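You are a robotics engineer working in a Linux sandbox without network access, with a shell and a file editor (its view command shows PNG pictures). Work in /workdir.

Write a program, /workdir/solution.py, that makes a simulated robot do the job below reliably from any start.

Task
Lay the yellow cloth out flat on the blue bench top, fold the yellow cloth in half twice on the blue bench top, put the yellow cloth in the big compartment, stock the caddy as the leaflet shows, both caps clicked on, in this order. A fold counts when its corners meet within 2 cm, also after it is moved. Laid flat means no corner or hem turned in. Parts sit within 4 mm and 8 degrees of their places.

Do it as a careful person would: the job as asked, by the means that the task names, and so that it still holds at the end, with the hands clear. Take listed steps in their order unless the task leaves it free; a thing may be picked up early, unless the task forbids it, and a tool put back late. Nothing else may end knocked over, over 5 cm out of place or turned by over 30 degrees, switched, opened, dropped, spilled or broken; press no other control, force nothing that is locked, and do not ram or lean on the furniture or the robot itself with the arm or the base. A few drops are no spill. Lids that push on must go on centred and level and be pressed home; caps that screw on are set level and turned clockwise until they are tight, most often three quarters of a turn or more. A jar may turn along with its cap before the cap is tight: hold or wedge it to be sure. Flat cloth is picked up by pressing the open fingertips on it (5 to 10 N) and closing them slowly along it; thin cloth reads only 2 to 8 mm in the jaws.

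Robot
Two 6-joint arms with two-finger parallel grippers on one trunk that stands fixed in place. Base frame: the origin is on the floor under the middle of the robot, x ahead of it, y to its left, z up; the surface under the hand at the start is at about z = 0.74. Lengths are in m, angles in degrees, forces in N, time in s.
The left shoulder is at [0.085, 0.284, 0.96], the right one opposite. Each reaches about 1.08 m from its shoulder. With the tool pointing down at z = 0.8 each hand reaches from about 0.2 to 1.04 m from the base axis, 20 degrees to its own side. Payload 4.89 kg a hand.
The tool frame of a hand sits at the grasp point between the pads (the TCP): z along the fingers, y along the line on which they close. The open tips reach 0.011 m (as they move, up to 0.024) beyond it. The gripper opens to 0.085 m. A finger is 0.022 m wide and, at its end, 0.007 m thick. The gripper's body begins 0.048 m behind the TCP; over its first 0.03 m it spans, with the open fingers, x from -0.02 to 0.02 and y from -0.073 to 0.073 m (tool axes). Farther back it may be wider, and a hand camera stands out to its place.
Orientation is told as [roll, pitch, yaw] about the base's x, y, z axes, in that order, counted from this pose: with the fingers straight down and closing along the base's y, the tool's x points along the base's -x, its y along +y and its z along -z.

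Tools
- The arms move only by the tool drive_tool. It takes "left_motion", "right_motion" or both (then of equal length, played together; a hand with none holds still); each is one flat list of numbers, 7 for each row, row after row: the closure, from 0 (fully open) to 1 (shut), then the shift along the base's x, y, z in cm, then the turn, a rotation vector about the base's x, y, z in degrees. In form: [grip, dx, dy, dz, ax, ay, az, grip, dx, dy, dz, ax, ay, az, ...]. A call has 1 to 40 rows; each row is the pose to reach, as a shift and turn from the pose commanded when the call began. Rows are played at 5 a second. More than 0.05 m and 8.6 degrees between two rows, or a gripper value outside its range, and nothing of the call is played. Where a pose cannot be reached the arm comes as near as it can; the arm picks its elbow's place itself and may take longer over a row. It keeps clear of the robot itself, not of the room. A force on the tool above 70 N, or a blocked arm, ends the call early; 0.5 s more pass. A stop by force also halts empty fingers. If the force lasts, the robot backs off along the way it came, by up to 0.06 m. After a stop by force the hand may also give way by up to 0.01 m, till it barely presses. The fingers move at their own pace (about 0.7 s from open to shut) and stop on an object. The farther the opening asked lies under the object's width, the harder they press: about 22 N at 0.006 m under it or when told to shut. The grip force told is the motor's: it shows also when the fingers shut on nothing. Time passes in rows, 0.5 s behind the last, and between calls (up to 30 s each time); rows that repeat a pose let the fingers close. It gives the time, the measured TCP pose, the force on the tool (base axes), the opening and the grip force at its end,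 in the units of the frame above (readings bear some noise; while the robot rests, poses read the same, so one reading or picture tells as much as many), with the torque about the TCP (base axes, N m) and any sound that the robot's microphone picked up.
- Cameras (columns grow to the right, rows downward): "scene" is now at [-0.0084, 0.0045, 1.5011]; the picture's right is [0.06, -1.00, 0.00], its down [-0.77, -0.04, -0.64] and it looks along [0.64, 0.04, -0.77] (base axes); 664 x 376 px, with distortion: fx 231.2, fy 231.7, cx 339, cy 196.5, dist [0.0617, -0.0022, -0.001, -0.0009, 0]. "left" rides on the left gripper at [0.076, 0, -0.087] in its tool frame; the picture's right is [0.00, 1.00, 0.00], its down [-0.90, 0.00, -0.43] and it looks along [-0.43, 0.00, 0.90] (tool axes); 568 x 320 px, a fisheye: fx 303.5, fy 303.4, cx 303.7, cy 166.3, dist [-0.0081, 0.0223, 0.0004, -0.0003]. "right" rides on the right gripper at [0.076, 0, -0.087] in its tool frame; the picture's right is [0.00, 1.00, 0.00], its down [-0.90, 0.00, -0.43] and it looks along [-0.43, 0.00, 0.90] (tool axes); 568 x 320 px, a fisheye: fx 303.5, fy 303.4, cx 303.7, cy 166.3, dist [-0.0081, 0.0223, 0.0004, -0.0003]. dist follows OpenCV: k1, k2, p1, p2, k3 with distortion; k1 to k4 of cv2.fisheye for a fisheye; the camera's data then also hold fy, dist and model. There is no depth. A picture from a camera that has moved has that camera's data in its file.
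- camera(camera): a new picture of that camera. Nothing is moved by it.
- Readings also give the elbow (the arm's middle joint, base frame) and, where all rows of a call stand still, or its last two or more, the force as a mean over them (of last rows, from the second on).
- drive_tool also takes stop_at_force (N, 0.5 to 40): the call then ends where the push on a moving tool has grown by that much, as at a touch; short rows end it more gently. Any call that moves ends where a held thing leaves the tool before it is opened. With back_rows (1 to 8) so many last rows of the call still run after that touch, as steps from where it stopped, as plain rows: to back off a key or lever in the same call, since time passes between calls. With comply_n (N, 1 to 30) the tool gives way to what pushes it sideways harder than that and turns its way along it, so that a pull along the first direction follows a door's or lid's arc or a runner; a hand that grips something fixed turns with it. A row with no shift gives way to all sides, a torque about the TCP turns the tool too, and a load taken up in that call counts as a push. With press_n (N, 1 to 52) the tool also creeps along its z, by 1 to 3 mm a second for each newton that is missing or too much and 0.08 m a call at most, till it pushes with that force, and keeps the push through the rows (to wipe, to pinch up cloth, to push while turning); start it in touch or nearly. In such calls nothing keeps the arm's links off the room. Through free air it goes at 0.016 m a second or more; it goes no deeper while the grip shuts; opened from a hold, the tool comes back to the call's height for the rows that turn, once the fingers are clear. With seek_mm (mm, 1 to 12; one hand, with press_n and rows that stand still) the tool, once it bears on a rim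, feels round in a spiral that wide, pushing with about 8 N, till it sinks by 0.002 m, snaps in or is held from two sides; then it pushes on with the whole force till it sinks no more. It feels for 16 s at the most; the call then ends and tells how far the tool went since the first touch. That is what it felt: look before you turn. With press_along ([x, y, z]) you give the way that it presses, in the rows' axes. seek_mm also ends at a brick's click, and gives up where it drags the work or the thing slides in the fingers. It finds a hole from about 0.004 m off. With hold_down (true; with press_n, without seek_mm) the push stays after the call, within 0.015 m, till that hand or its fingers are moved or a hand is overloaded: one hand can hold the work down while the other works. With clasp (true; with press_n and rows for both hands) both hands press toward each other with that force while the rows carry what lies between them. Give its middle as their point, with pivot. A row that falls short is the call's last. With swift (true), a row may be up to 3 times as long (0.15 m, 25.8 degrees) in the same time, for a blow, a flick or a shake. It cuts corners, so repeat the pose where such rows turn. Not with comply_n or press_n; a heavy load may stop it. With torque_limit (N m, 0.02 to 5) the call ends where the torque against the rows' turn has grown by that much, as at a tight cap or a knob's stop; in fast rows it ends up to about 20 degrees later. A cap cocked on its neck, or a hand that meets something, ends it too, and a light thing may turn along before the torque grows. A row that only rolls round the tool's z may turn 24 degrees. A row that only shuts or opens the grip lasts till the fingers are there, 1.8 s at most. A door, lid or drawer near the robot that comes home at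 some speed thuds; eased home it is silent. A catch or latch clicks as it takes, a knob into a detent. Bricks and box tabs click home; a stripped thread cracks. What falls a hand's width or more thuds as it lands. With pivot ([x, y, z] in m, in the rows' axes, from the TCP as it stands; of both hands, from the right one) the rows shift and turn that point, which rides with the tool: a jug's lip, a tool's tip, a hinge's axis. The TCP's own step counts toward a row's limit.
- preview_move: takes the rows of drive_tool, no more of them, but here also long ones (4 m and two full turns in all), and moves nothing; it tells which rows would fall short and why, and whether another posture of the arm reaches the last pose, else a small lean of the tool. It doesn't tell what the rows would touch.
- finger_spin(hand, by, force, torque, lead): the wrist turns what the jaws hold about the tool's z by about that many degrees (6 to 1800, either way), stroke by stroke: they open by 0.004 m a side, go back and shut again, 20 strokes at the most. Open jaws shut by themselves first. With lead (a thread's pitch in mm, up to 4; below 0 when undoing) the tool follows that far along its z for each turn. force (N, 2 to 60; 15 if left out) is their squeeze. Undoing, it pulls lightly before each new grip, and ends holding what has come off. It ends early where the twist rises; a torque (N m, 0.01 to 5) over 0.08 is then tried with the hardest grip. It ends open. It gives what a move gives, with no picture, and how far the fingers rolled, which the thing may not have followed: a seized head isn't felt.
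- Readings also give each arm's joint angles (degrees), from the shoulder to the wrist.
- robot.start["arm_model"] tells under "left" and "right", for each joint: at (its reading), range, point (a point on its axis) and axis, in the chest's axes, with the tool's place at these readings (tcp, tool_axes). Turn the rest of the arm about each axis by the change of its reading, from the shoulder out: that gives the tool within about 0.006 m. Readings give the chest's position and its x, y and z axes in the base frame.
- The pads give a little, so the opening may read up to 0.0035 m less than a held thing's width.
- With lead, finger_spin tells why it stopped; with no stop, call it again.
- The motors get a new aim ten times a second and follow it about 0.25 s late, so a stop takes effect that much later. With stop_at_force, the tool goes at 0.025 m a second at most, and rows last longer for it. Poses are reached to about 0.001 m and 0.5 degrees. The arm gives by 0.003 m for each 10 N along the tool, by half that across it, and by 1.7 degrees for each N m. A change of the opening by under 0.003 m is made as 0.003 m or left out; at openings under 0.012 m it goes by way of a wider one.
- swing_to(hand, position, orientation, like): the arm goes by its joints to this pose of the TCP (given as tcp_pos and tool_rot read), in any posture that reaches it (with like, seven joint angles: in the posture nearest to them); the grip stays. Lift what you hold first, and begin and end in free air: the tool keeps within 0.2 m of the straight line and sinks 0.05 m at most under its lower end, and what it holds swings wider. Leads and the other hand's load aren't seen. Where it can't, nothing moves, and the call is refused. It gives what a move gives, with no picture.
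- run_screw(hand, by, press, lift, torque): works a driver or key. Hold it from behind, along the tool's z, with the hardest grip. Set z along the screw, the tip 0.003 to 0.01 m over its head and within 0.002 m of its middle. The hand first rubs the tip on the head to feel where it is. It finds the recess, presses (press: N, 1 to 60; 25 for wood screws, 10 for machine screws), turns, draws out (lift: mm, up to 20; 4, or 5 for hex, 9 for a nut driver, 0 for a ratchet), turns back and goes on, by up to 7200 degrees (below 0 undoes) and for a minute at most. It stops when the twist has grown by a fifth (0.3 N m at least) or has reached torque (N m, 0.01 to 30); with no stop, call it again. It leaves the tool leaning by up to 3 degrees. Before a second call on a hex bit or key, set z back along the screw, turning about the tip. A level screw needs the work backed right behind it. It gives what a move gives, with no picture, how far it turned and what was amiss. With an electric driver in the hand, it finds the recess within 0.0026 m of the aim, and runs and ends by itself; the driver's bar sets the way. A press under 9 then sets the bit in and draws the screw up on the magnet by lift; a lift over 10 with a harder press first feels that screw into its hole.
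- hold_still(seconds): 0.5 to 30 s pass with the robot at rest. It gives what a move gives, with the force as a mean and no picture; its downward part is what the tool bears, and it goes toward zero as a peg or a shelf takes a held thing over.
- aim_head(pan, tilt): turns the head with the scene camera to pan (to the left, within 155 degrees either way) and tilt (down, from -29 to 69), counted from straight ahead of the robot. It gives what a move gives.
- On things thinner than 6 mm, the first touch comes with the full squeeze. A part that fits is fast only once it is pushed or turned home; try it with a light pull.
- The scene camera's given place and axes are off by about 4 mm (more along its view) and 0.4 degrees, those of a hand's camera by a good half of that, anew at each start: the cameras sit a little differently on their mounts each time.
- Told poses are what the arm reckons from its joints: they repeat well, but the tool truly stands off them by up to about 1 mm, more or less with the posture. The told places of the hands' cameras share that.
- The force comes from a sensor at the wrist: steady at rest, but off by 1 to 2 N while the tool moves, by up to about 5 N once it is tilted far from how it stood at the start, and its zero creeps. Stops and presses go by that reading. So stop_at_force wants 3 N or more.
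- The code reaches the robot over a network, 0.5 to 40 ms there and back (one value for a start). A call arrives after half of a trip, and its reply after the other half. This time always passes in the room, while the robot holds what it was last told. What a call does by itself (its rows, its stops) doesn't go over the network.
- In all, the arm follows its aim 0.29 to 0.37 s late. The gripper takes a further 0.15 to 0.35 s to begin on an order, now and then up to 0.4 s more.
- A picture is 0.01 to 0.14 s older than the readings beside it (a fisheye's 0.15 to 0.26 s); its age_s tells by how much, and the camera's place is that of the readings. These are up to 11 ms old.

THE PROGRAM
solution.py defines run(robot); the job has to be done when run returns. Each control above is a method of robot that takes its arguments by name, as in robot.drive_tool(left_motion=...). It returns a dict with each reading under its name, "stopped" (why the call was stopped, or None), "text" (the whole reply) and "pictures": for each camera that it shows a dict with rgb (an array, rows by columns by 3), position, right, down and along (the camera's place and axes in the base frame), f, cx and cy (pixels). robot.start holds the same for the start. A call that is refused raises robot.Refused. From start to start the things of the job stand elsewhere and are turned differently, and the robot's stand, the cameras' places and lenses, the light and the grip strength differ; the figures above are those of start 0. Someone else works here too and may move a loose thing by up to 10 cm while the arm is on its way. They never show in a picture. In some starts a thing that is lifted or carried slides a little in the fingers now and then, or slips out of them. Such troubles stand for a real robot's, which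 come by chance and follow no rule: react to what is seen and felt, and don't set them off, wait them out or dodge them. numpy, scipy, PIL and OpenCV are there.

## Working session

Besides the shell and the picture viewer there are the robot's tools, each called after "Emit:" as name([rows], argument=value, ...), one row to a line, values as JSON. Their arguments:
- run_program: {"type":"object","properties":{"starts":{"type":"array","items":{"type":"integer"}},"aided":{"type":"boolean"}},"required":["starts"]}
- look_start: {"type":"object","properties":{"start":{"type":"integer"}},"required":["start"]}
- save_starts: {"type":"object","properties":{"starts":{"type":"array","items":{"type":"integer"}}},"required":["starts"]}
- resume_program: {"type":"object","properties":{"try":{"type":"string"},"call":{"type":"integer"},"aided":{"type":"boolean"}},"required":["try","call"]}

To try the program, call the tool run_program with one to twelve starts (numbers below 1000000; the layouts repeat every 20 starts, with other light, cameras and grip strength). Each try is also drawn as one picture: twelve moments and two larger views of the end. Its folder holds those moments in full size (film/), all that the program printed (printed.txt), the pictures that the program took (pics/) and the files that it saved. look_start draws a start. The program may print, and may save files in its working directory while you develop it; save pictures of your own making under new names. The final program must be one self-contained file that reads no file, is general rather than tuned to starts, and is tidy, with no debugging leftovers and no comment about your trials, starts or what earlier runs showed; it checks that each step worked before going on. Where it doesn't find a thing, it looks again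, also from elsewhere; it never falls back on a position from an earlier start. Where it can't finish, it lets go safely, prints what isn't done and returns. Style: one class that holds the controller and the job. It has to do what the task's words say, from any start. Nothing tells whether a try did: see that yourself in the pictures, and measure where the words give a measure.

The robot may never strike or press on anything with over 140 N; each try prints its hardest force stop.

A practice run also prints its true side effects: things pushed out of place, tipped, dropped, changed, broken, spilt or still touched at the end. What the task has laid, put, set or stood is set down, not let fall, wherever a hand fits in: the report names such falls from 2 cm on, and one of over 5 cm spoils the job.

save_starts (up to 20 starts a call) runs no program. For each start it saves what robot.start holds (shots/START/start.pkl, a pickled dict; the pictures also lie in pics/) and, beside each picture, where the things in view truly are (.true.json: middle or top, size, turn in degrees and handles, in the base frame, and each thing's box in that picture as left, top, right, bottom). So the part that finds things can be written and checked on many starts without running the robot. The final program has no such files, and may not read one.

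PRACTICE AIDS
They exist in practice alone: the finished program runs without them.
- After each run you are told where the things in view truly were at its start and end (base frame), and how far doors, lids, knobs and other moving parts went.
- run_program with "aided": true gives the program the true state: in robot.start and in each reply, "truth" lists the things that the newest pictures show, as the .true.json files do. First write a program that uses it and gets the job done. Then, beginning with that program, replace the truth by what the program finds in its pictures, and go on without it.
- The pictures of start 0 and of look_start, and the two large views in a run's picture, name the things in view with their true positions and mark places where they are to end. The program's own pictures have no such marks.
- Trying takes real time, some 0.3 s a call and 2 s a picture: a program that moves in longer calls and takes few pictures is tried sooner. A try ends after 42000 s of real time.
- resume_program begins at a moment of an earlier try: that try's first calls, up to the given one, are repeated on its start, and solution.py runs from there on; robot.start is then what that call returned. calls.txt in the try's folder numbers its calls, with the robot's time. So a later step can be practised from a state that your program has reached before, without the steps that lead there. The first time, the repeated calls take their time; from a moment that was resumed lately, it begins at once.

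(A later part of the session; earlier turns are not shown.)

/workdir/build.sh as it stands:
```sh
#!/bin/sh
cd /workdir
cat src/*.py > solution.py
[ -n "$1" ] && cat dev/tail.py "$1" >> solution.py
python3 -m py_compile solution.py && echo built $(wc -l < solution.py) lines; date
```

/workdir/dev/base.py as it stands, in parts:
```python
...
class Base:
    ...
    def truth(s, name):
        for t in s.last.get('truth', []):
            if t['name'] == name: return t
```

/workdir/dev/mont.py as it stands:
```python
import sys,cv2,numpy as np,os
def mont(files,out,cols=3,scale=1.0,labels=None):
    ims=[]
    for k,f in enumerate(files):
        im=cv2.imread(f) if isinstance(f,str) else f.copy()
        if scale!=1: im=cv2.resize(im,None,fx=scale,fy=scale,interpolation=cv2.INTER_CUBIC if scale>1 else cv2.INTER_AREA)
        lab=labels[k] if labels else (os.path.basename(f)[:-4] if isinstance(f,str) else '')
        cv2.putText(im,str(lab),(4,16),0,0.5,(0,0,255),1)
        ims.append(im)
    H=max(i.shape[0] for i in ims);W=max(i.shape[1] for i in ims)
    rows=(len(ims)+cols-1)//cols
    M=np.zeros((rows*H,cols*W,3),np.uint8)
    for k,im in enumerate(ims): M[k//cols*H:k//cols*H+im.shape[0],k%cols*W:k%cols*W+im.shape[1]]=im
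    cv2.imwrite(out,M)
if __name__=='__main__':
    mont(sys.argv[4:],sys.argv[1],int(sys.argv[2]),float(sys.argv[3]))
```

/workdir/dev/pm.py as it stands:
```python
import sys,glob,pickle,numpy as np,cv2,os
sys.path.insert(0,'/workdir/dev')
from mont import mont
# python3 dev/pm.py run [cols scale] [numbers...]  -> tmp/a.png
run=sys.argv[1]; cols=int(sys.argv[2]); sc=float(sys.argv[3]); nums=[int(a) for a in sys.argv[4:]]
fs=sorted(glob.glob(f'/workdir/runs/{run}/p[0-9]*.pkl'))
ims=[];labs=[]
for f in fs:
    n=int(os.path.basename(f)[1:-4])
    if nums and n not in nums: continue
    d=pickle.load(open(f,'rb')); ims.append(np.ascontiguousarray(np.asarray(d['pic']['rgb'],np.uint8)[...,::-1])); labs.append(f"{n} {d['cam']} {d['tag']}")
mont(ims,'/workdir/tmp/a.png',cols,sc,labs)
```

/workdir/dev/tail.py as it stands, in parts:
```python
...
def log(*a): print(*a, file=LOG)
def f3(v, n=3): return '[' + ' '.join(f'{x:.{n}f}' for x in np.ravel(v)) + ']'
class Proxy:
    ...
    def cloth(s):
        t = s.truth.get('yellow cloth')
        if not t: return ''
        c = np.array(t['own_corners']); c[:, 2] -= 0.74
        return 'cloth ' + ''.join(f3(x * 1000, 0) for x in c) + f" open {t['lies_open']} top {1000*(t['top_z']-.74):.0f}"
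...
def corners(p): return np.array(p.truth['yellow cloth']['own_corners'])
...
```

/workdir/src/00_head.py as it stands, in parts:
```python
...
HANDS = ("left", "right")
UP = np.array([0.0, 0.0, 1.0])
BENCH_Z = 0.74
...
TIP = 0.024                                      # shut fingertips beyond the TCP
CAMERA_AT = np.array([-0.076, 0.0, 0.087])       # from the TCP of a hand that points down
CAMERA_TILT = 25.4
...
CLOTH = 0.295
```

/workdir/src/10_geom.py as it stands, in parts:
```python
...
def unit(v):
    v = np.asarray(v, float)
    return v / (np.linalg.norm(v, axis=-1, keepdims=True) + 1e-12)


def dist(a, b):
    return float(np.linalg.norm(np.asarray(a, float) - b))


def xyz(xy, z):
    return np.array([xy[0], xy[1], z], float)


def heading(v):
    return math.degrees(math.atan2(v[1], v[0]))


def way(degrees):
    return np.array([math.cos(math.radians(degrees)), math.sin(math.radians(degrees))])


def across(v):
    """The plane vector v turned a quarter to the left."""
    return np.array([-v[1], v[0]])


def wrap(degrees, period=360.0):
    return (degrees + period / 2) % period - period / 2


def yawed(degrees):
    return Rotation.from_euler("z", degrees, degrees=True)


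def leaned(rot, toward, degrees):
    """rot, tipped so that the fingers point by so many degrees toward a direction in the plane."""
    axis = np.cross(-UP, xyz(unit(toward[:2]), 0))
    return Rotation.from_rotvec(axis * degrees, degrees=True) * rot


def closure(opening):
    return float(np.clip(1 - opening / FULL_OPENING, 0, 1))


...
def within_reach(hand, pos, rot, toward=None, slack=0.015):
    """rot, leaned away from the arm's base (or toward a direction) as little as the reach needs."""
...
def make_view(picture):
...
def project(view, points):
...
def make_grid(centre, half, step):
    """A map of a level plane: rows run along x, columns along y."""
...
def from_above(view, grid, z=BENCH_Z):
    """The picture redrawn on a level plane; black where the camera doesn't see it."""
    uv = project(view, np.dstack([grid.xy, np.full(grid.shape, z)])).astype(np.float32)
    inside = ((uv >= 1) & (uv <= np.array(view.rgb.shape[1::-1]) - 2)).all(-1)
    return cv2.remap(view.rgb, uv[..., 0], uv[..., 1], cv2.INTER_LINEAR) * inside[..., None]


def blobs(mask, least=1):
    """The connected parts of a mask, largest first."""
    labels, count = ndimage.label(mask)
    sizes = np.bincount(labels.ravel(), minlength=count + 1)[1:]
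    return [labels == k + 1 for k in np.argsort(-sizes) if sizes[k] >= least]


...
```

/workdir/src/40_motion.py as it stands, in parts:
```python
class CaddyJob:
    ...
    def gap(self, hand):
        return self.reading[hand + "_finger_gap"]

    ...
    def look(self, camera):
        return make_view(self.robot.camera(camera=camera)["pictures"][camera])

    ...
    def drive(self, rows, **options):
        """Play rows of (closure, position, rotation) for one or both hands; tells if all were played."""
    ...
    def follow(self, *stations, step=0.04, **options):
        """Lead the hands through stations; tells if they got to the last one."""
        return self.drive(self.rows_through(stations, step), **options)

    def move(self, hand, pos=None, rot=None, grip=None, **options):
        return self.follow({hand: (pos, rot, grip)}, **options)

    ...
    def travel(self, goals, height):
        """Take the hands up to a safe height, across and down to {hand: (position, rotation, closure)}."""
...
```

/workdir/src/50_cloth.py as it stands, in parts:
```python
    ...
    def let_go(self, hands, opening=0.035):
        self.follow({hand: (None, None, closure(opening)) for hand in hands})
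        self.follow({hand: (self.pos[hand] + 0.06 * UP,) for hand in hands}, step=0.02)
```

View /workdir/tmp/a.png

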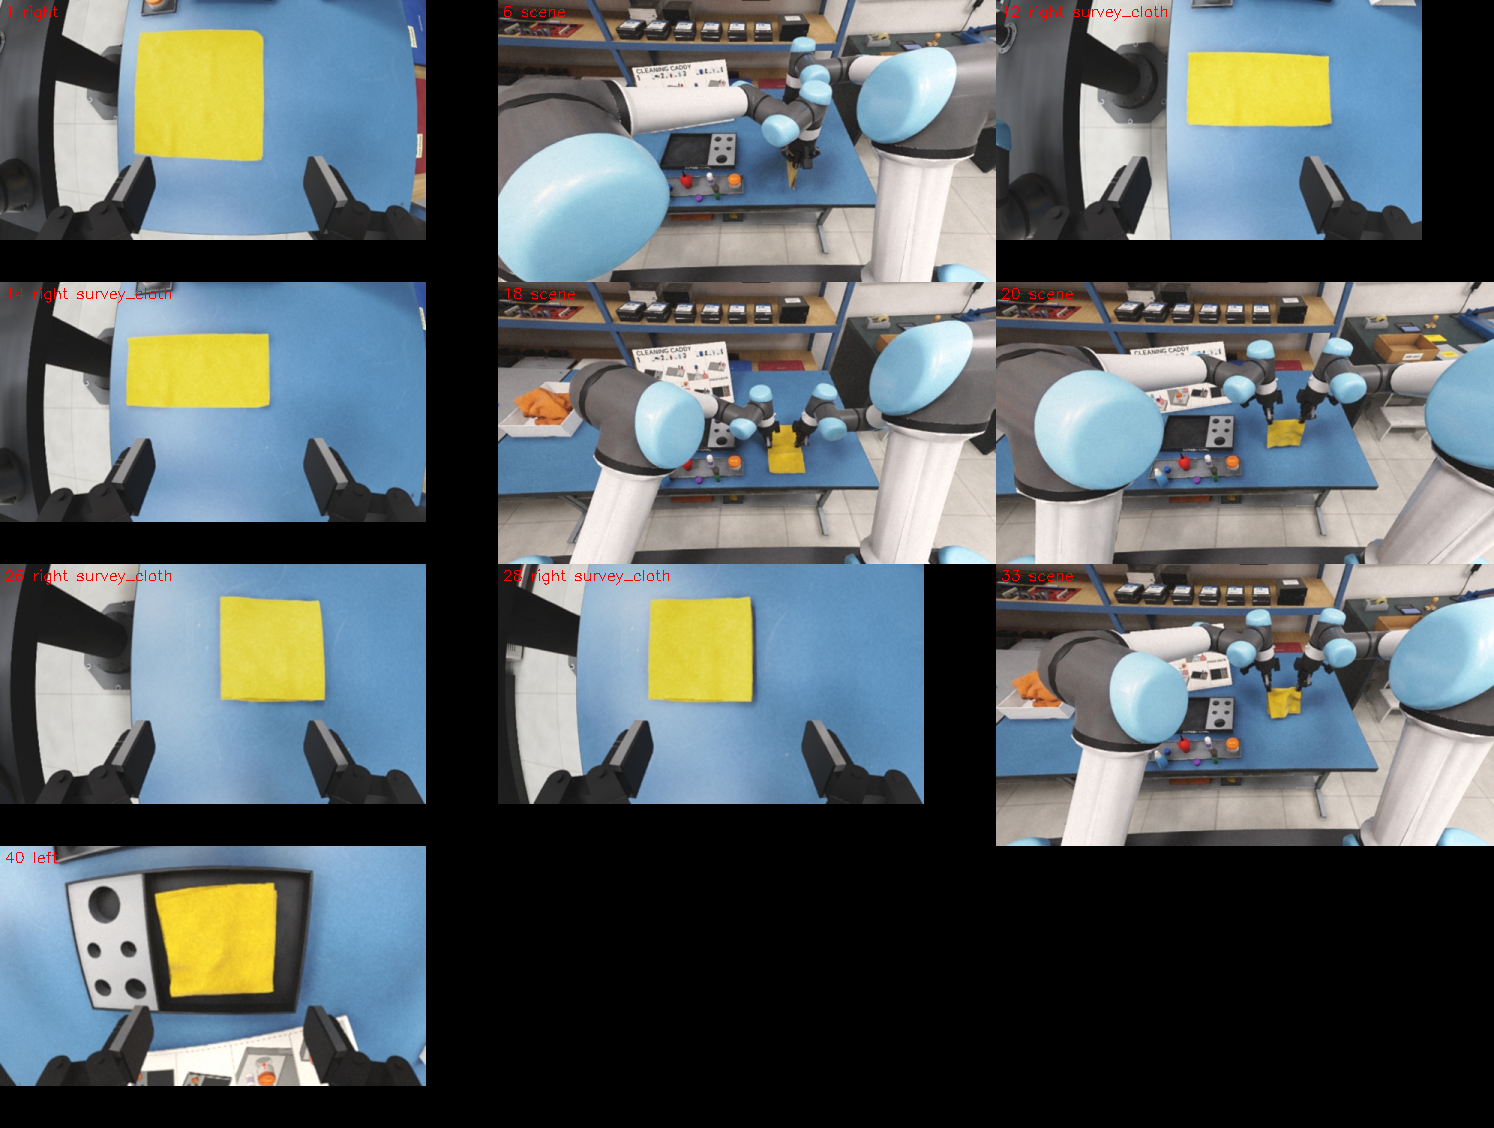

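```bash
cd /workdir
cat > dev/x8.py <<'E'
def pose(tip,rot): return tip+TIP*rot.apply(UP),rot
def pinch3(j,G,opening,press=7):
    j.travel({h:(*pose(xyz(at,BENCH_Z+0.02),r),closure(opening)) for h,(at,r) in G.items()},0.85)
    j.follow({h:pose(xyz(at,BENCH_Z+0.004),r) for h,(at,r) in G.items()},step=0.005)
    j.drive({k:[(closure(o),j.pos[k],j.rot[k]) for o in (opening,opening,0,0)] for k in G},press_n=press,press_along=[0,0,-1])
def draglay(j, ends, d, hang, slide, floor=BENCH_Z, rots=None, high=0.03):
    st=[]; rots=rots or dict(j.rot); L=hang+slide
    for back,z in [(L+0.005,hang+high),(L+0.005,hang+0.004),(hang-0.008,hang-0.02),(hang*0.45,hang*0.42),(0.015,0.014),(0,0.005)]:
        st.append({h:pose(xyz(e-d*back,floor+z),within_reach(h,xyz(e-d*back,floor+z+TIP),rots[h],slack=0.02)) for h,e in ends.items()})
    j.follow(st[0]); j.follow(*st[1:],step=0.025)
def exp(j, p):
    p.show=False
    j.look('right'); far=1
    for mode,apron,op,how in (('P',8,40,'unpinch'),('P',8,40,'unpinch'),('P',-5,40,'iron'),('P',-5,40,'iron'),('B',12,40,'unpinch'),('B',12,40,'unpinch'),('P',4,36,'unpinch'),('P',4,36,'unpinch')):
        j.look('scene'); C=corners(p)[:,:2]; cen=C.mean(0)
        o=np.argsort(C[:,0]); pair=o[2:] if far else o[:2]; pair=pair[np.argsort(-C[pair,1])]
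        line=unit(C[pair[0]]-C[pair[1]]); inw=across(line); inw*=np.sign(inw@(cen-C[pair[0]])); G={}; rots={}
        for h,k,s in zip(HANDS,pair,(1,-1)):
            if mode=='P': d=inw; at=C[k]-s*line*0.014+d*(apron+op/2)/1000; yaw=wrap(heading(d)-90-90*s,180)+90*s
            else: d=unit(inw-s*line); at=C[k]+d*(apron+op/2)/1000; yaw=wrap(heading(d)-90,180)
            G[h]=(at,yawed(yaw)); rots[h]=yawed(yaw+90-heading(line))
        pinch3(j,G,op/1000); gaps=[j.gap(h) for h in HANDS]
        if min(gaps)<0.0007: log('RES miss',mode,apron,op,gaps); j.let_go(HANDS); continue
        w=dist(G['left'][0],G['right'][0]); fwd=np.array([1.0,0])*(1 if far else -1)
        inset=(apron+op)/1000*(1 if mode=='P' else 0.7)
        ends={h:np.array([0.59,-0.19+s*w/2])+fwd*(CLOTH/2-inset) for h,s in zip(HANDS,(1,-1))}
        draglay(j,ends,fwd,CLOTH-inset,0.04,rots=rots)
        if how=='unpinch':
            j.drive({h:[(closure(o),j.pos[h],j.rot[h]) for o in (0,0,0,0.02,0.035,op/1000+0.008)] for h in HANDS},press_n=5,press_along=[0,0,-1])
            j.follow({h:(j.pos[h]+0.06*UP,) for h in HANDS},step=0.02)
        else:
            j.let_go(HANDS,0.045); log('RES  released',p.cloth())
            C=corners(p)[:,:2]
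            T={h:C[k]-s*line*0.014+inw*0.008 for h,k,s in zip(HANDS,pair,(1,-1))}
            j.follow({h:(xyz(T[h],BENCH_Z+TIP+0.03),None,1.0) for h in HANDS},{h:(xyz(T[h],BENCH_Z+TIP+0.004),) for h in HANDS},step=0.012)
            j.drive({h:[(1.0,j.pos[h]+xyz(fwd*t+s*line*t*0.1,0),j.rot[h]) for t in (0,0,0,0,0.01,0.02,0.03,0.04)] for h,s in zip(HANDS,(1,-1))},press_n=4,press_along=[0,0,-1])
            j.follow({h:(j.pos[h]+0.06*UP,) for h in HANDS},step=0.02)
        D=corners(p)
        log('RES',mode,apron,op,how,far,f3(np.array(gaps)*1000,1),'held',pair,'z',f3((D[:,2]-.74)*1000,0),p.truth['yellow cloth']['lies_open'],'top',round(1000*(p.truth['yellow cloth']['top_z']-.74)),'sides',f3(np.linalg.norm(D-np.roll(D,-1,0),axis=1)*1000,0))
        rot=leaned(yawed(-90),way(90),CAMERA_TILT)
        j.travel({'right':(np.array([0.59,-0.25,1.19])-rot.apply(CAMERA_AT),rot,0.0),'left':(np.array([0.5,0.1,0.95]),yawed(0))},0.85); j.look('right')
        far=1-far
E
./build.sh dev/x8.py
```

```text
built 591 lines
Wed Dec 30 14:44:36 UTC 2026
```

Emit:
resume_program(try="runs/006_start18", call=49, aided=true)

```text
start 18: the program ran to its end; ended at 271 s after 79 calls; force stops 0; side effects: none; picture: runs/014_start18/film.png
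truly, at the start (base frame, m): yellow cloth middle [0.663, -0.188, 0.762], its own corners [[0.561, -0.231, 0.741], [0.667, -0.206, 0.741], [0.741, -0.075, 0.752], [0.677, -0.262, 0.741]], 20% lying open; blue bench top top [0.78, 0.27, 0.74], turned -90.0 degrees; big compartment top [0.651, 0.275, 0.748], turned -90.0 degrees; cleaning caddy middle [0.65, 0.216, 0.756], turned -90.0 degrees; spray bottle middle [0.404, 0.316, 0.79], turned 135.0 degrees; dust puffer middle [0.467, 0.243, 0.8], turned -89.0 degrees; gel pot middle [0.471, 0.055, 0.766], turned -89.0 degrees; key brush middle [0.414, 0.119, 0.781], turned 113.0 degrees; swab tube middle [0.469, 0.149, 0.783], turned -89.0 degrees; spray cap middle [0.455, 0.313, 0.756], turned -72.0 degrees; swab tube cap middle [0.408, 0.191, 0.748], turned -141.0 degrees; caddy leaflet middle [0.922, 0.301, 0.873], turned -77.0 degrees; stock tray middle [0.468, 0.201, 0.746], turned -89.0 degrees
truly, at the end (base frame, m): yellow cloth middle [0.54, -0.235, 0.749], its own corners [[0.48, -0.071, 0.741], [0.673, -0.215, 0.741], [0.638, -0.306, 0.741], [0.467, -0.309, 0.741]], 50% lying open; blue bench top top [0.78, 0.27, 0.74], turned -90.0 degrees; big compartment top [0.651, 0.275, 0.748], turned -90.0 degrees; cleaning caddy middle [0.65, 0.216, 0.756], turned -90.0 degrees; spray bottle middle [0.404, 0.316, 0.79], turned 135.0 degrees; dust puffer middle [0.483, 0.231, 0.8], turned -88.0 degrees; gel pot middle [0.49, 0.042, 0.766], turned -88.0 degrees; key brush middle [0.414, 0.119, 0.781], turned 113.0 degrees; swab tube middle [0.487, 0.136, 0.783], turned -88.0 degrees; spray cap middle [0.472, 0.301, 0.756], turned -72.0 degrees; swab tube cap middle [0.408, 0.191, 0.748], turned -141.0 degrees
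```

```bash
cd /workdir; grep -E "RES|STOP|Trace|reach" runs/014_start18/log.txt | cut -c1-200; python3 dev/pm.py 014_start18 3 0.85 $(grep "camera right" runs/014_start18/log.txt | cut -d' ' -f1 | tr -d '#')
```

```text
RES P 8 40 unpinch 1 [2.4 2.4] held [1 2] z [2 4 1 2] 0.89 top 20 sides [224 290 290 292]
RES P 8 40 unpinch 0 [2.4 2.4] held [0 3] z [1 1 3 1] 0.93 top 25 sides [285 295 281 286]
RES  released cloth [440 -45 1][716 -52 1][726 -321 15][450 -341 1] open 0.97 top 18
RES P -5 40 iron 1 [2.4 2.4] held [1 2] z [1 1 8 1] 1.0 top 9 sides [291 287 290 294]
RES  released cloth [452 -47 11][732 -30 1][739 -317 2][464 -332 5] open 0.96 top 19
RES P -5 40 iron 0 [2.0 1.6] held [0 3] z [4 1 2 2] 1.0 top 10 sides [292 289 293 294]
RES B 12 40 unpinch 1 [2.4 0.8] held [1 2] z [2 1 1 3] 0.5 top 37 sides [259 175 196 254]
RES B 12 40 unpinch 0 [1.6 2.4] held [0 3] z [1 1 1 1] 0.5 top 40 sides [241 97 171 238]
#69 t254.4 travel<pinch3 L[0.6322 -0.1795 0.8563][-2 2 62] F[0.3 -0.8 0.1] g36.0/0 R[0.6233 -0.2928 0.8781][-3 6 -111] F[0.7 -0.1 -1.3] g36.0/0 STOP stopped in row 12 (left hand): the arm was blocked 
#70 t258.8 pinch3 L[0.6387 -0.1993 0.7896][-2 5 68] F[0.0 0.7 0.2] g36.0/0 R[0.6302 -0.2946 0.8066][-5 9 -115] F[0.8 0.0 -0.5] g36.0/0 STOP stopped in row 20 (left hand): the arm was blocked (hand on 
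RES miss P 4 36 [0.0, 0.0]
#75 t265.1 travel<pinch3 L[0.6409 -0.2037 0.8538][-3 5 69] F[-15.1 33.0 -21.5] g34.8/0 R[0.6308 -0.2959 0.8632][-4 8 -115] F[15.3 -32.5 21.0] g34.8/0  left hand out of reach, approached as far as the 
#76 t265.9 pinch3 L[0.6407 -0.2041 0.8523][-4 6 69] F[-0.2 0.9 -0.3] g34.8/0 R[0.6300 -0.2952 0.8622][-5 8 -116] F[-0.5 0.2 -1.0] g34.8/0 STOP stopped in row 2 (left hand): the arm was blocked (hand o
RES miss P 4 36 [0.0, 0.0]
```

View /workdir/tmp/a.png

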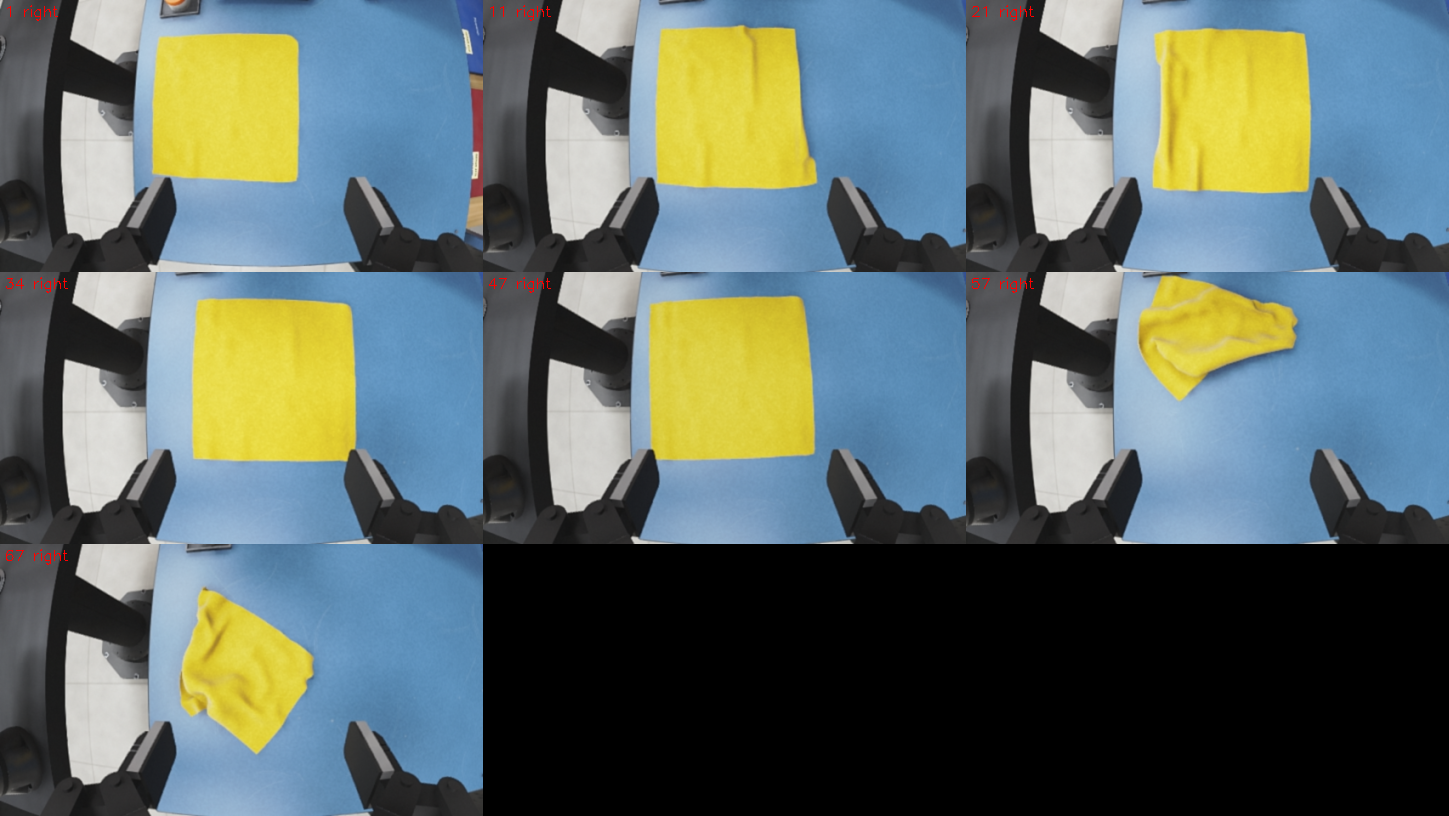

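```bash
cd /workdir
python3 dev/mont.py tmp/a.png 3 1.0 runs/002_start0/pics/0{19,21,23,25,29,31,33,36,38,40,42,45}_left.png
```

```text
(no output)
```

View /workdir/tmp/a.png

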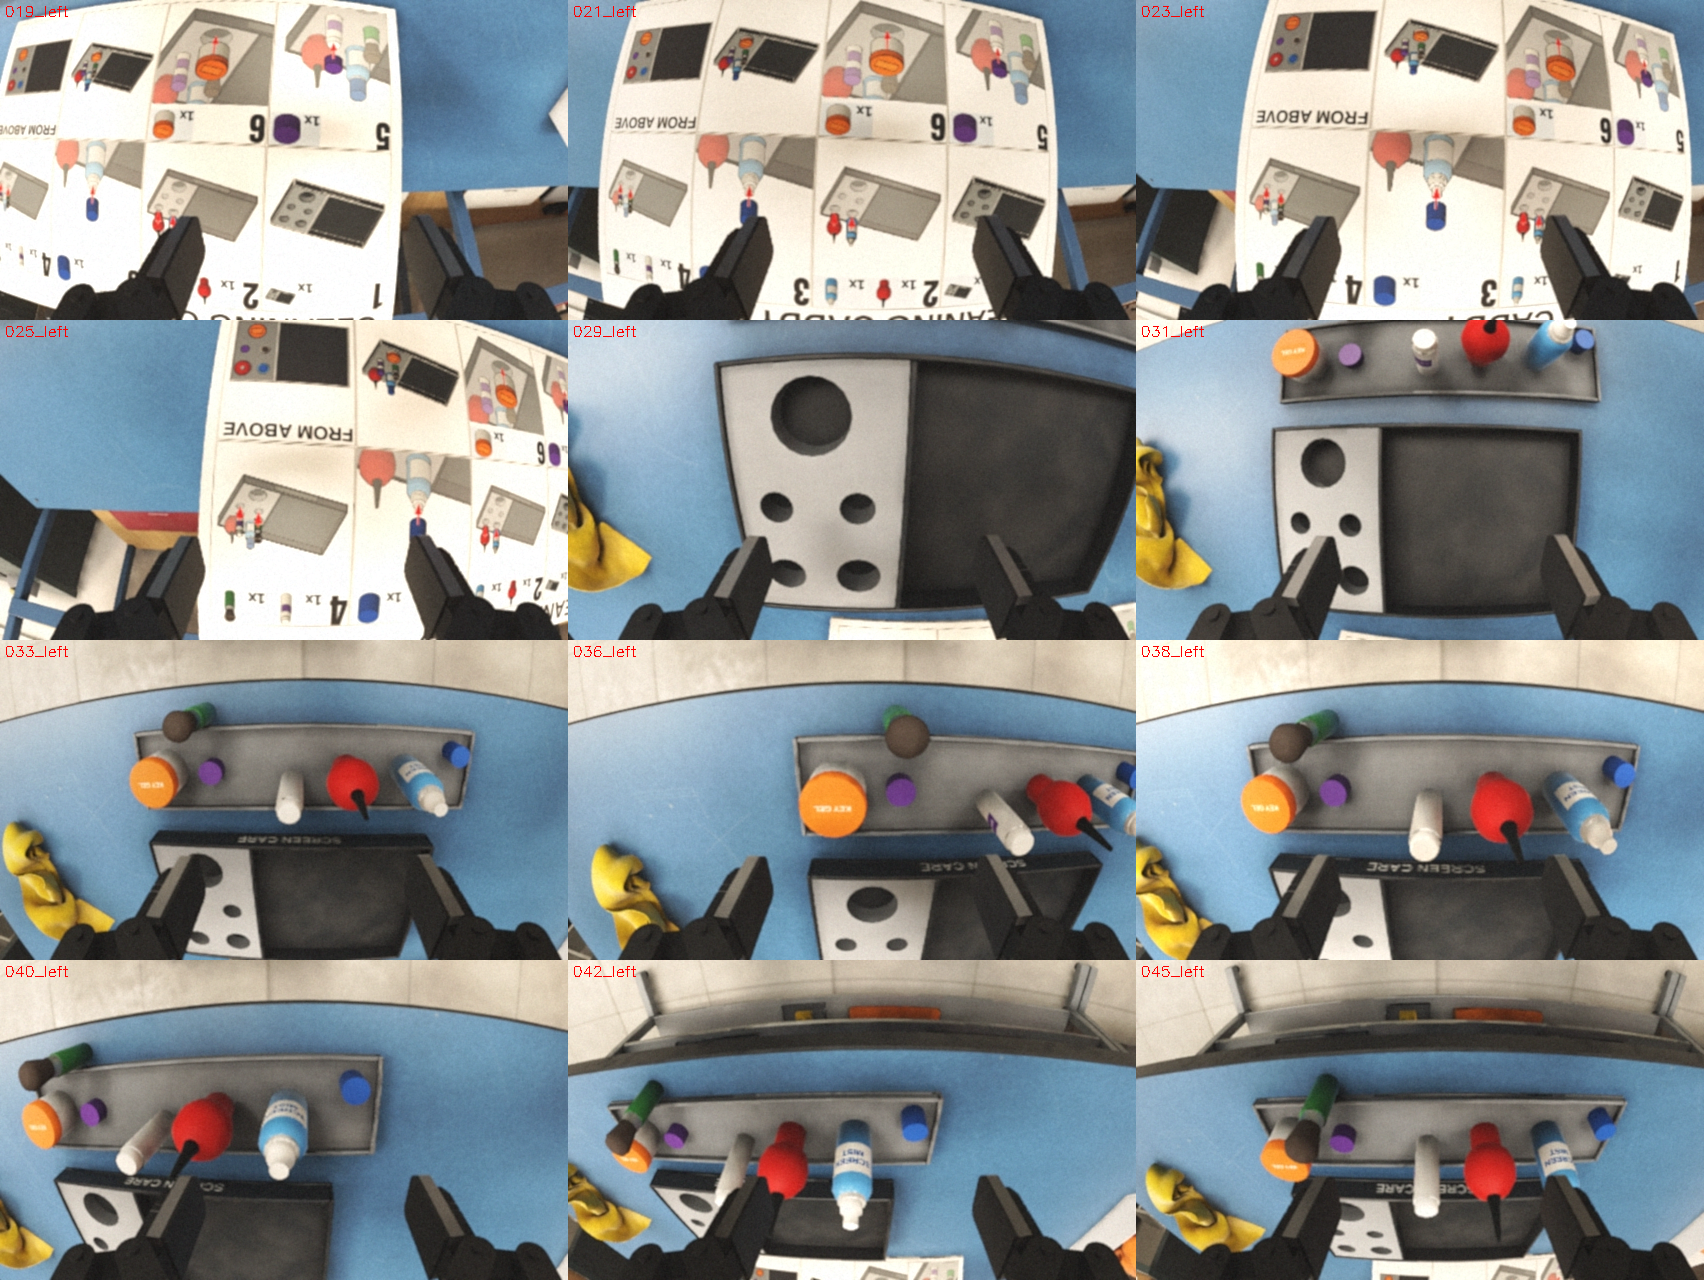

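```bash
cd /workdir; cat > dev/x9.py <<'E'
def exp(j, p):
    p.show=False
    cad=p.truth['cleaning caddy']; c=np.array(cad['centre'][:2]); ins=c+way(cad['yaw'])*0.1
    j.travel({'right':(np.array([0.45,-0.35,1.05]),yawed(0))},1.05)
    for yaw,h in ((0,0.13),(-90,0.16),(-180,0.13),(90,0.16),(0,0.22)):
        rot=yawed(yaw)
        if yaw==-180: j.follow({'left':(xyz(ins,0.92),yawed(-135))},{'left':(xyz(ins+way(yaw)*0.02,0.773+h),rot)})
        elif yaw==90: j.follow({'left':(xyz(ins,0.92),yawed(-90))},{'left':(xyz(ins,0.92),yawed(0))},{'left':(xyz(ins+way(yaw)*0.02,0.773+h),rot)})
        else: j.travel({'left':(xyz(ins+way(yaw)*0.02,0.773+h),rot,0)},0.92)
        j.look('left')
    tray=np.array(p.truth['stock tray']['centre'][:2])
    for dy in (-0.12,0,0.12):
        j.travel({'left':(xyz(tray+[0.0,dy],0.93),yawed(0),0)},0.93); j.look('left')
    j.follow({'left':(np.array([0.58,0.3,0.95]),yawed(-90))},{'left':(np.array([0.58,0.3,0.95]),yawed(-179))})
    rot=leaned(yawed(-179),[-1,0],40)
    for y in (0.39,0.31,0.22,0.13):
        j.move('left',np.array([0.66,y,0.875])-rot.apply(CAMERA_AT),rot); j.look('left')
E
./build.sh dev/x9.py
```

```text
built 566 lines
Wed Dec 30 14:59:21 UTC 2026
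```

Emit:
run_program(starts=[0], aided=true)

```text
start 0: the program ran to its end; ended at 38 s after 26 calls; force stops 0; side effects: none; picture: runs/015_start0/film.png
truly, at the start (base frame, m): yellow cloth middle [0.639, -0.17, 0.762], its own corners [[0.54, -0.207, 0.741], [0.647, -0.199, 0.741], [0.723, -0.066, 0.741], [0.604, -0.197, 0.79]], 19% lying open; blue bench top top [0.78, 0.32, 0.74], turned -90.0 degrees; big compartment top [0.646, 0.291, 0.748], turned -91.0 degrees; cleaning caddy middle [0.645, 0.232, 0.756], turned -91.0 degrees; spray bottle middle [0.468, 0.353, 0.794], turned -90.0 degrees; dust puffer middle [0.468, 0.292, 0.8], turned -90.0 degrees; gel pot middle [0.468, 0.104, 0.766], turned -90.0 degrees; key brush middle [0.41, 0.153, 0.781], turned -115.0 degrees; swab tube middle [0.481, 0.238, 0.783], turned 47.0 degrees; spray cap middle [0.447, 0.406, 0.756], turned -69.0 degrees; swab tube cap middle [0.468, 0.157, 0.752], turned -90.0 degrees; caddy leaflet middle [0.9, 0.328, 0.873], turned -95.0 degrees; stock tray middle [0.468, 0.25, 0.746], turned -90.0 degrees
truly, at the end (base frame, m): yellow cloth middle [0.639, -0.17, 0.762], its own corners [[0.54, -0.207, 0.741], [0.647, -0.199, 0.741], [0.723, -0.066, 0.741], [0.604, -0.197, 0.79]], 19% lying open; blue bench top top [0.78, 0.32, 0.74], turned -90.0 degrees; big compartment top [0.646, 0.291, 0.748], turned -91.0 degrees; cleaning caddy middle [0.645, 0.232, 0.756], turned -91.0 degrees; spray bottle middle [0.468, 0.353, 0.794], turned -90.0 degrees; dust puffer middle [0.468, 0.292, 0.8], turned -90.0 degrees; gel pot middle [0.468, 0.104, 0.766], turned -90.0 degrees; key brush middle [0.41, 0.153, 0.781], turned -115.0 degrees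; swab tube middle [0.481, 0.238, 0.783], turned 47.0 degrees; spray cap middle [0.447, 0.406, 0.756], turned -69.0 degrees; swab tube cap middle [0.468, 0.157, 0.752], turned -90.0 degrees; stock tray middle [0.468, 0.25, 0.746], turned -90.0 degrees; caddy leaflet middle [0.9, 0.328, 0.873], turned -95.0 degrees
```

```bash
cd /workdir; grep -E "STOP|Trace|reach" runs/015_start0/log.txt | cut -c1-200; python3 dev/pm.py 015_start0 3 0.9
```

```text
#18 t33.8  L[0.5800 0.2983 0.9498][-0 0 -174] F[1.0 0.3 0.0] g85.3/0  left hand out of reach, approached as far as the arm can: row 24 (row 24: joint 6 at its end (1 is at the shoulder); short by 0.00
#19 t34.6  L[0.5774 0.3038 0.9418][-1 -3 -174] F[0.5 -0.1 -0.2] g85.3/0  left hand out of reach, approached as far as the arm can: row 1 (row 1: joint 6 at its end (1 is at the shoulder); short by 0.0
#21 t35.6  L[0.5705 0.3024 0.9254][-1 -10 -174] F[0.5 0.5 0.2] g85.3/0  left hand out of reach, approached as far as the arm can: row 2 (row 2: joint 6 at its end (1 is at the shoulder); short by 0.01
```

View /workdir/tmp/a.png

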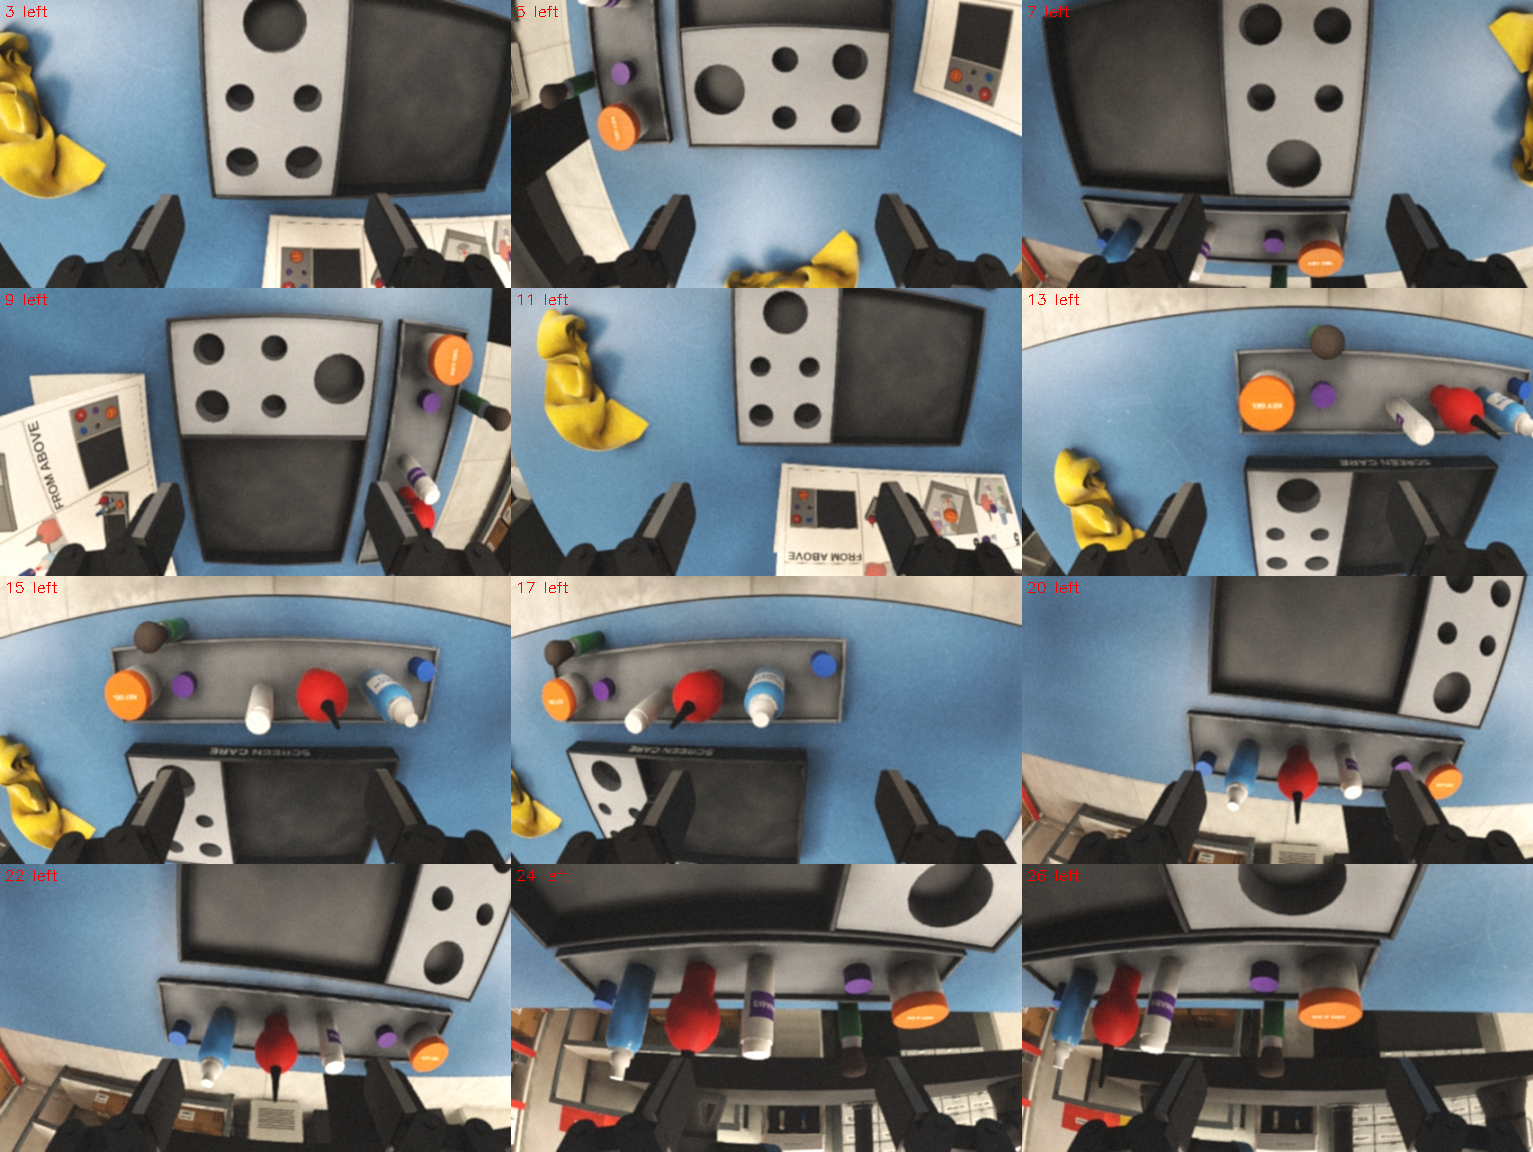

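```bash
cd /workdir; cat > dev/off.py <<'E'
import sys,glob,pickle,os,importlib.util,numpy as np,cv2
sys.path.insert(0,'/workdir/dev')
from mont import mont
src=''.join(open(f).read() for f in sorted(glob.glob('/workdir/src/*.py')))
exec(compile(src,'src','exec'))
def load(run,n):
    d=pickle.load(open(f'/workdir/runs/{run}/p{n:03d}.pkl','rb')); v=make_view(d['pic']); v.truth=d['truth']; v.reading=d['reading']; v.tag=d['tag']; v.cam=d['cam']; return v
def nums(run): return [int(os.path.basename(f)[1:-4]) for f in sorted(glob.glob(f'/workdir/runs/{run}/p[0-9]*.pkl'))]
def bgr(a): return np.ascontiguousarray(np.clip(a,0,255).astype(np.uint8)[...,::-1])
def f3(v,n=3): return '['+' '.join(f'{x:.{n}f}' for x in np.ravel(v))+']'
E
cat > tmp/t1.py <<'E'
exec(open('/workdir/dev/off.py').read())
V=[load('015_start0',n) for n in (3,5,7,9,11)]
cad=V[0].truth['cleaning caddy']; c=np.array(cad['centre'][:2]); u=way(cad['yaw']); w=across(u); print(cad)
ims=[]
for v in V:
    g=make_grid(c+u*0.1,(0.12,0.08),0.0005); top=from_above(v,g,0.773); grey=top.mean(-1)
    ims.append(bgr(top))
    lvl=np.median(grey[grey>np.percentile(grey,70)])
    out=[]
    for m in blobs((grey<0.75*lvl)&(grey>0),800):
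        if m[0].any() or m[-1].any() or m[:,0].any() or m[:,-1].any(): continue
        m=ndimage.binary_fill_holes(m); p=g.xy[m].mean(0)-c
        out.append((round(p@u*1000,1),round(p@w*1000,1),round(np.sqrt(m.sum()/np.pi)*0.5*2,1)))
    print(sorted(out,key=lambda o:(round(o[1]/20),o[0])))
mont(ims,'/workdir/tmp/a.png',5,1)
ims=[];L=[]
for name,ns in (('spray bottle',(24,17)),('dust puffer',(24,22)),('swab tube',(24,26)),('key brush',(26,24)),('gel pot',(26,24)),('spray cap',(24,22)),('swab tube cap',(26,24))):
  for n in ns[:1]:
    v=load('015_start0',n); t=v.truth[name]; b=xyz(t['centre'],t['foot_top_z'][0]); side=xyz(across(unit((b-v.origin)[:2])),0)
    S,H=np.meshgrid(np.arange(-0.03,0.03,0.00025),np.arange(0.12,-0.015,-0.00025))
    uv=project(v,b+S[...,None]*side+H[...,None]*UP).astype(np.float32)
    im=bgr(cv2.remap(v.rgb,uv[...,0],uv[...,1],cv2.INTER_CUBIC)*1.2)
    for h in range(0,121,10): cv2.line(im,(0,480-4*h),(14,480-4*h),(0,255,255),1); cv2.putText(im,str(h),(15,484-4*h),0,0.35,(0,255,255),1)
    for s in range(-30,31,10): cv2.line(im,(120+4*s,530),(120+4*s,540),(0,255,255),1)
    ims.append(im); L.append(name+' %.0f'%math.degrees(math.atan2(v.origin[2]-b[2]-.04,dist(v.origin[:2],b[:2]))))
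mont(ims,'/workdir/tmp/b.png',7,1,L)
E
python3 tmp/t1.py
```

```text
{'name': 'cleaning caddy', 'centre': [0.645, 0.232, 0.756], 'size': [0.32, 0.2, 0.033], 'yaw': -91.0, 'tilt': 0, 'foot_top_z': [0.74, 0.773]}
[(np.float64(101.7), np.float64(-59.2), np.float64(46.9)), (np.float64(73.6), np.float64(0.0), np.float64(24.1)), (np.float64(129.4), np.float64(0.4), np.float64(24.1)), (np.float64(73.3), np.float64(60.1), np.float64(34.3)), (np.float64(129.2), np.float64(60.4), np.float64(30.3))]
[(np.float64(102.3), np.float64(-62.9), np.float64(49.8)), (np.float64(74.0), np.float64(-1.0), np.float64(24.2)), (np.float64(129.6), np.float64(-0.8), np.float64(24.1)), (np.float64(73.5), np.float64(58.7), np.float64(34.6)), (np.float64(129.2), np.float64(59.0), np.float64(30.1))]
[(np.float64(100.7), np.float64(-63.1), np.float64(49.8)), (np.float64(73.0), np.float64(-1.0), np.float64(24.1)), (np.float64(128.7), np.float64(-0.9), np.float64(24.0)), (np.float64(72.9), np.float64(59.2), np.float64(35.1)), (np.float64(128.6), np.float64(58.8), np.float64(30.7))]
[(np.float64(101.4), np.float64(-62.4), np.float64(49.8)), (np.float64(72.7), np.float64(-0.8), np.float64(24.2)), (np.float64(128.5), np.float64(-0.0), np.float64(23.8)), (np.float64(71.9), np.float64(59.0), np.float64(34.1)), (np.float64(127.7), np.float64(59.7), np.float64(30.1))]
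[(np.float64(101.8), np.float64(-61.9), np.float64(49.7)), (np.float64(73.5), np.float64(-0.1), np.float64(24.2)), (np.float64(129.2), np.float64(0.2), np.float64(24.1)), (np.float64(73.2), np.float64(59.6), np.float64(34.0)), (np.float64(128.9), np.float64(60.1), np.float64(30.3))]
```

View /workdir/tmp/b.png

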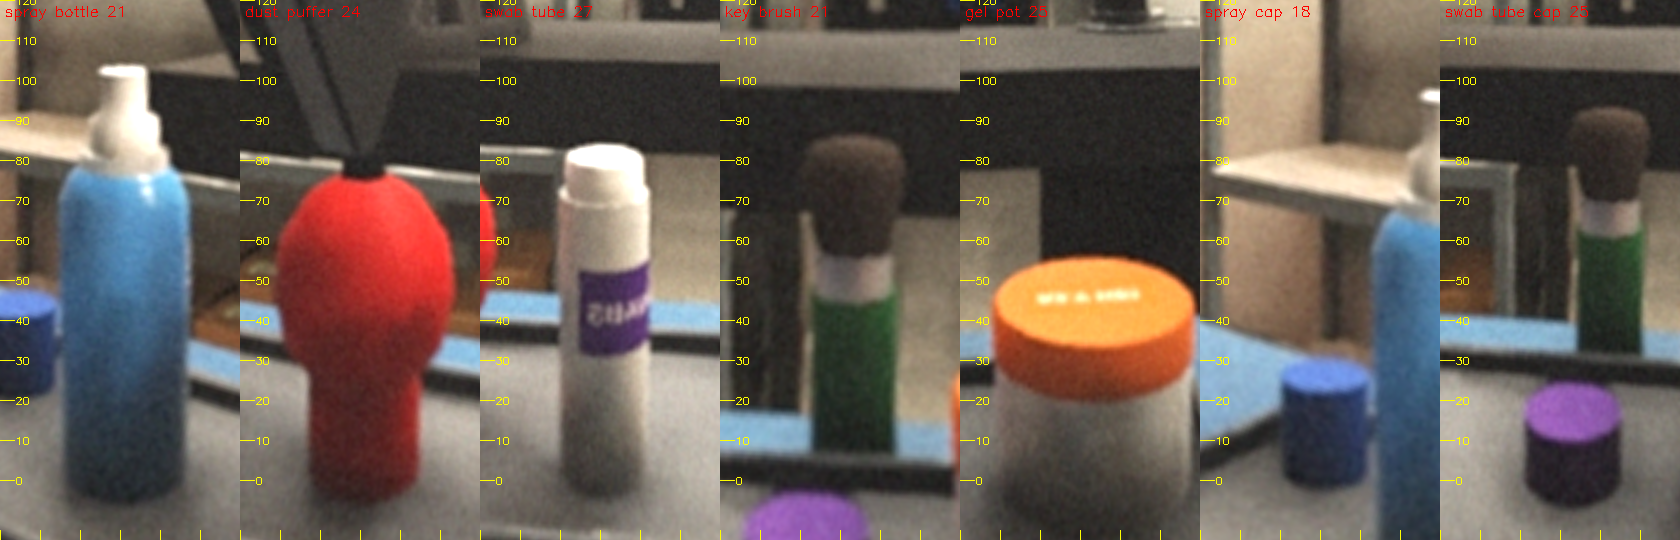

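```bash
cd /workdir
python3 dev/mont.py tmp/a.png 4 0.75 $(for s in $(seq 0 19); do echo shots/$s/pics/000_left.png; done)
```

```text
(no output)
```

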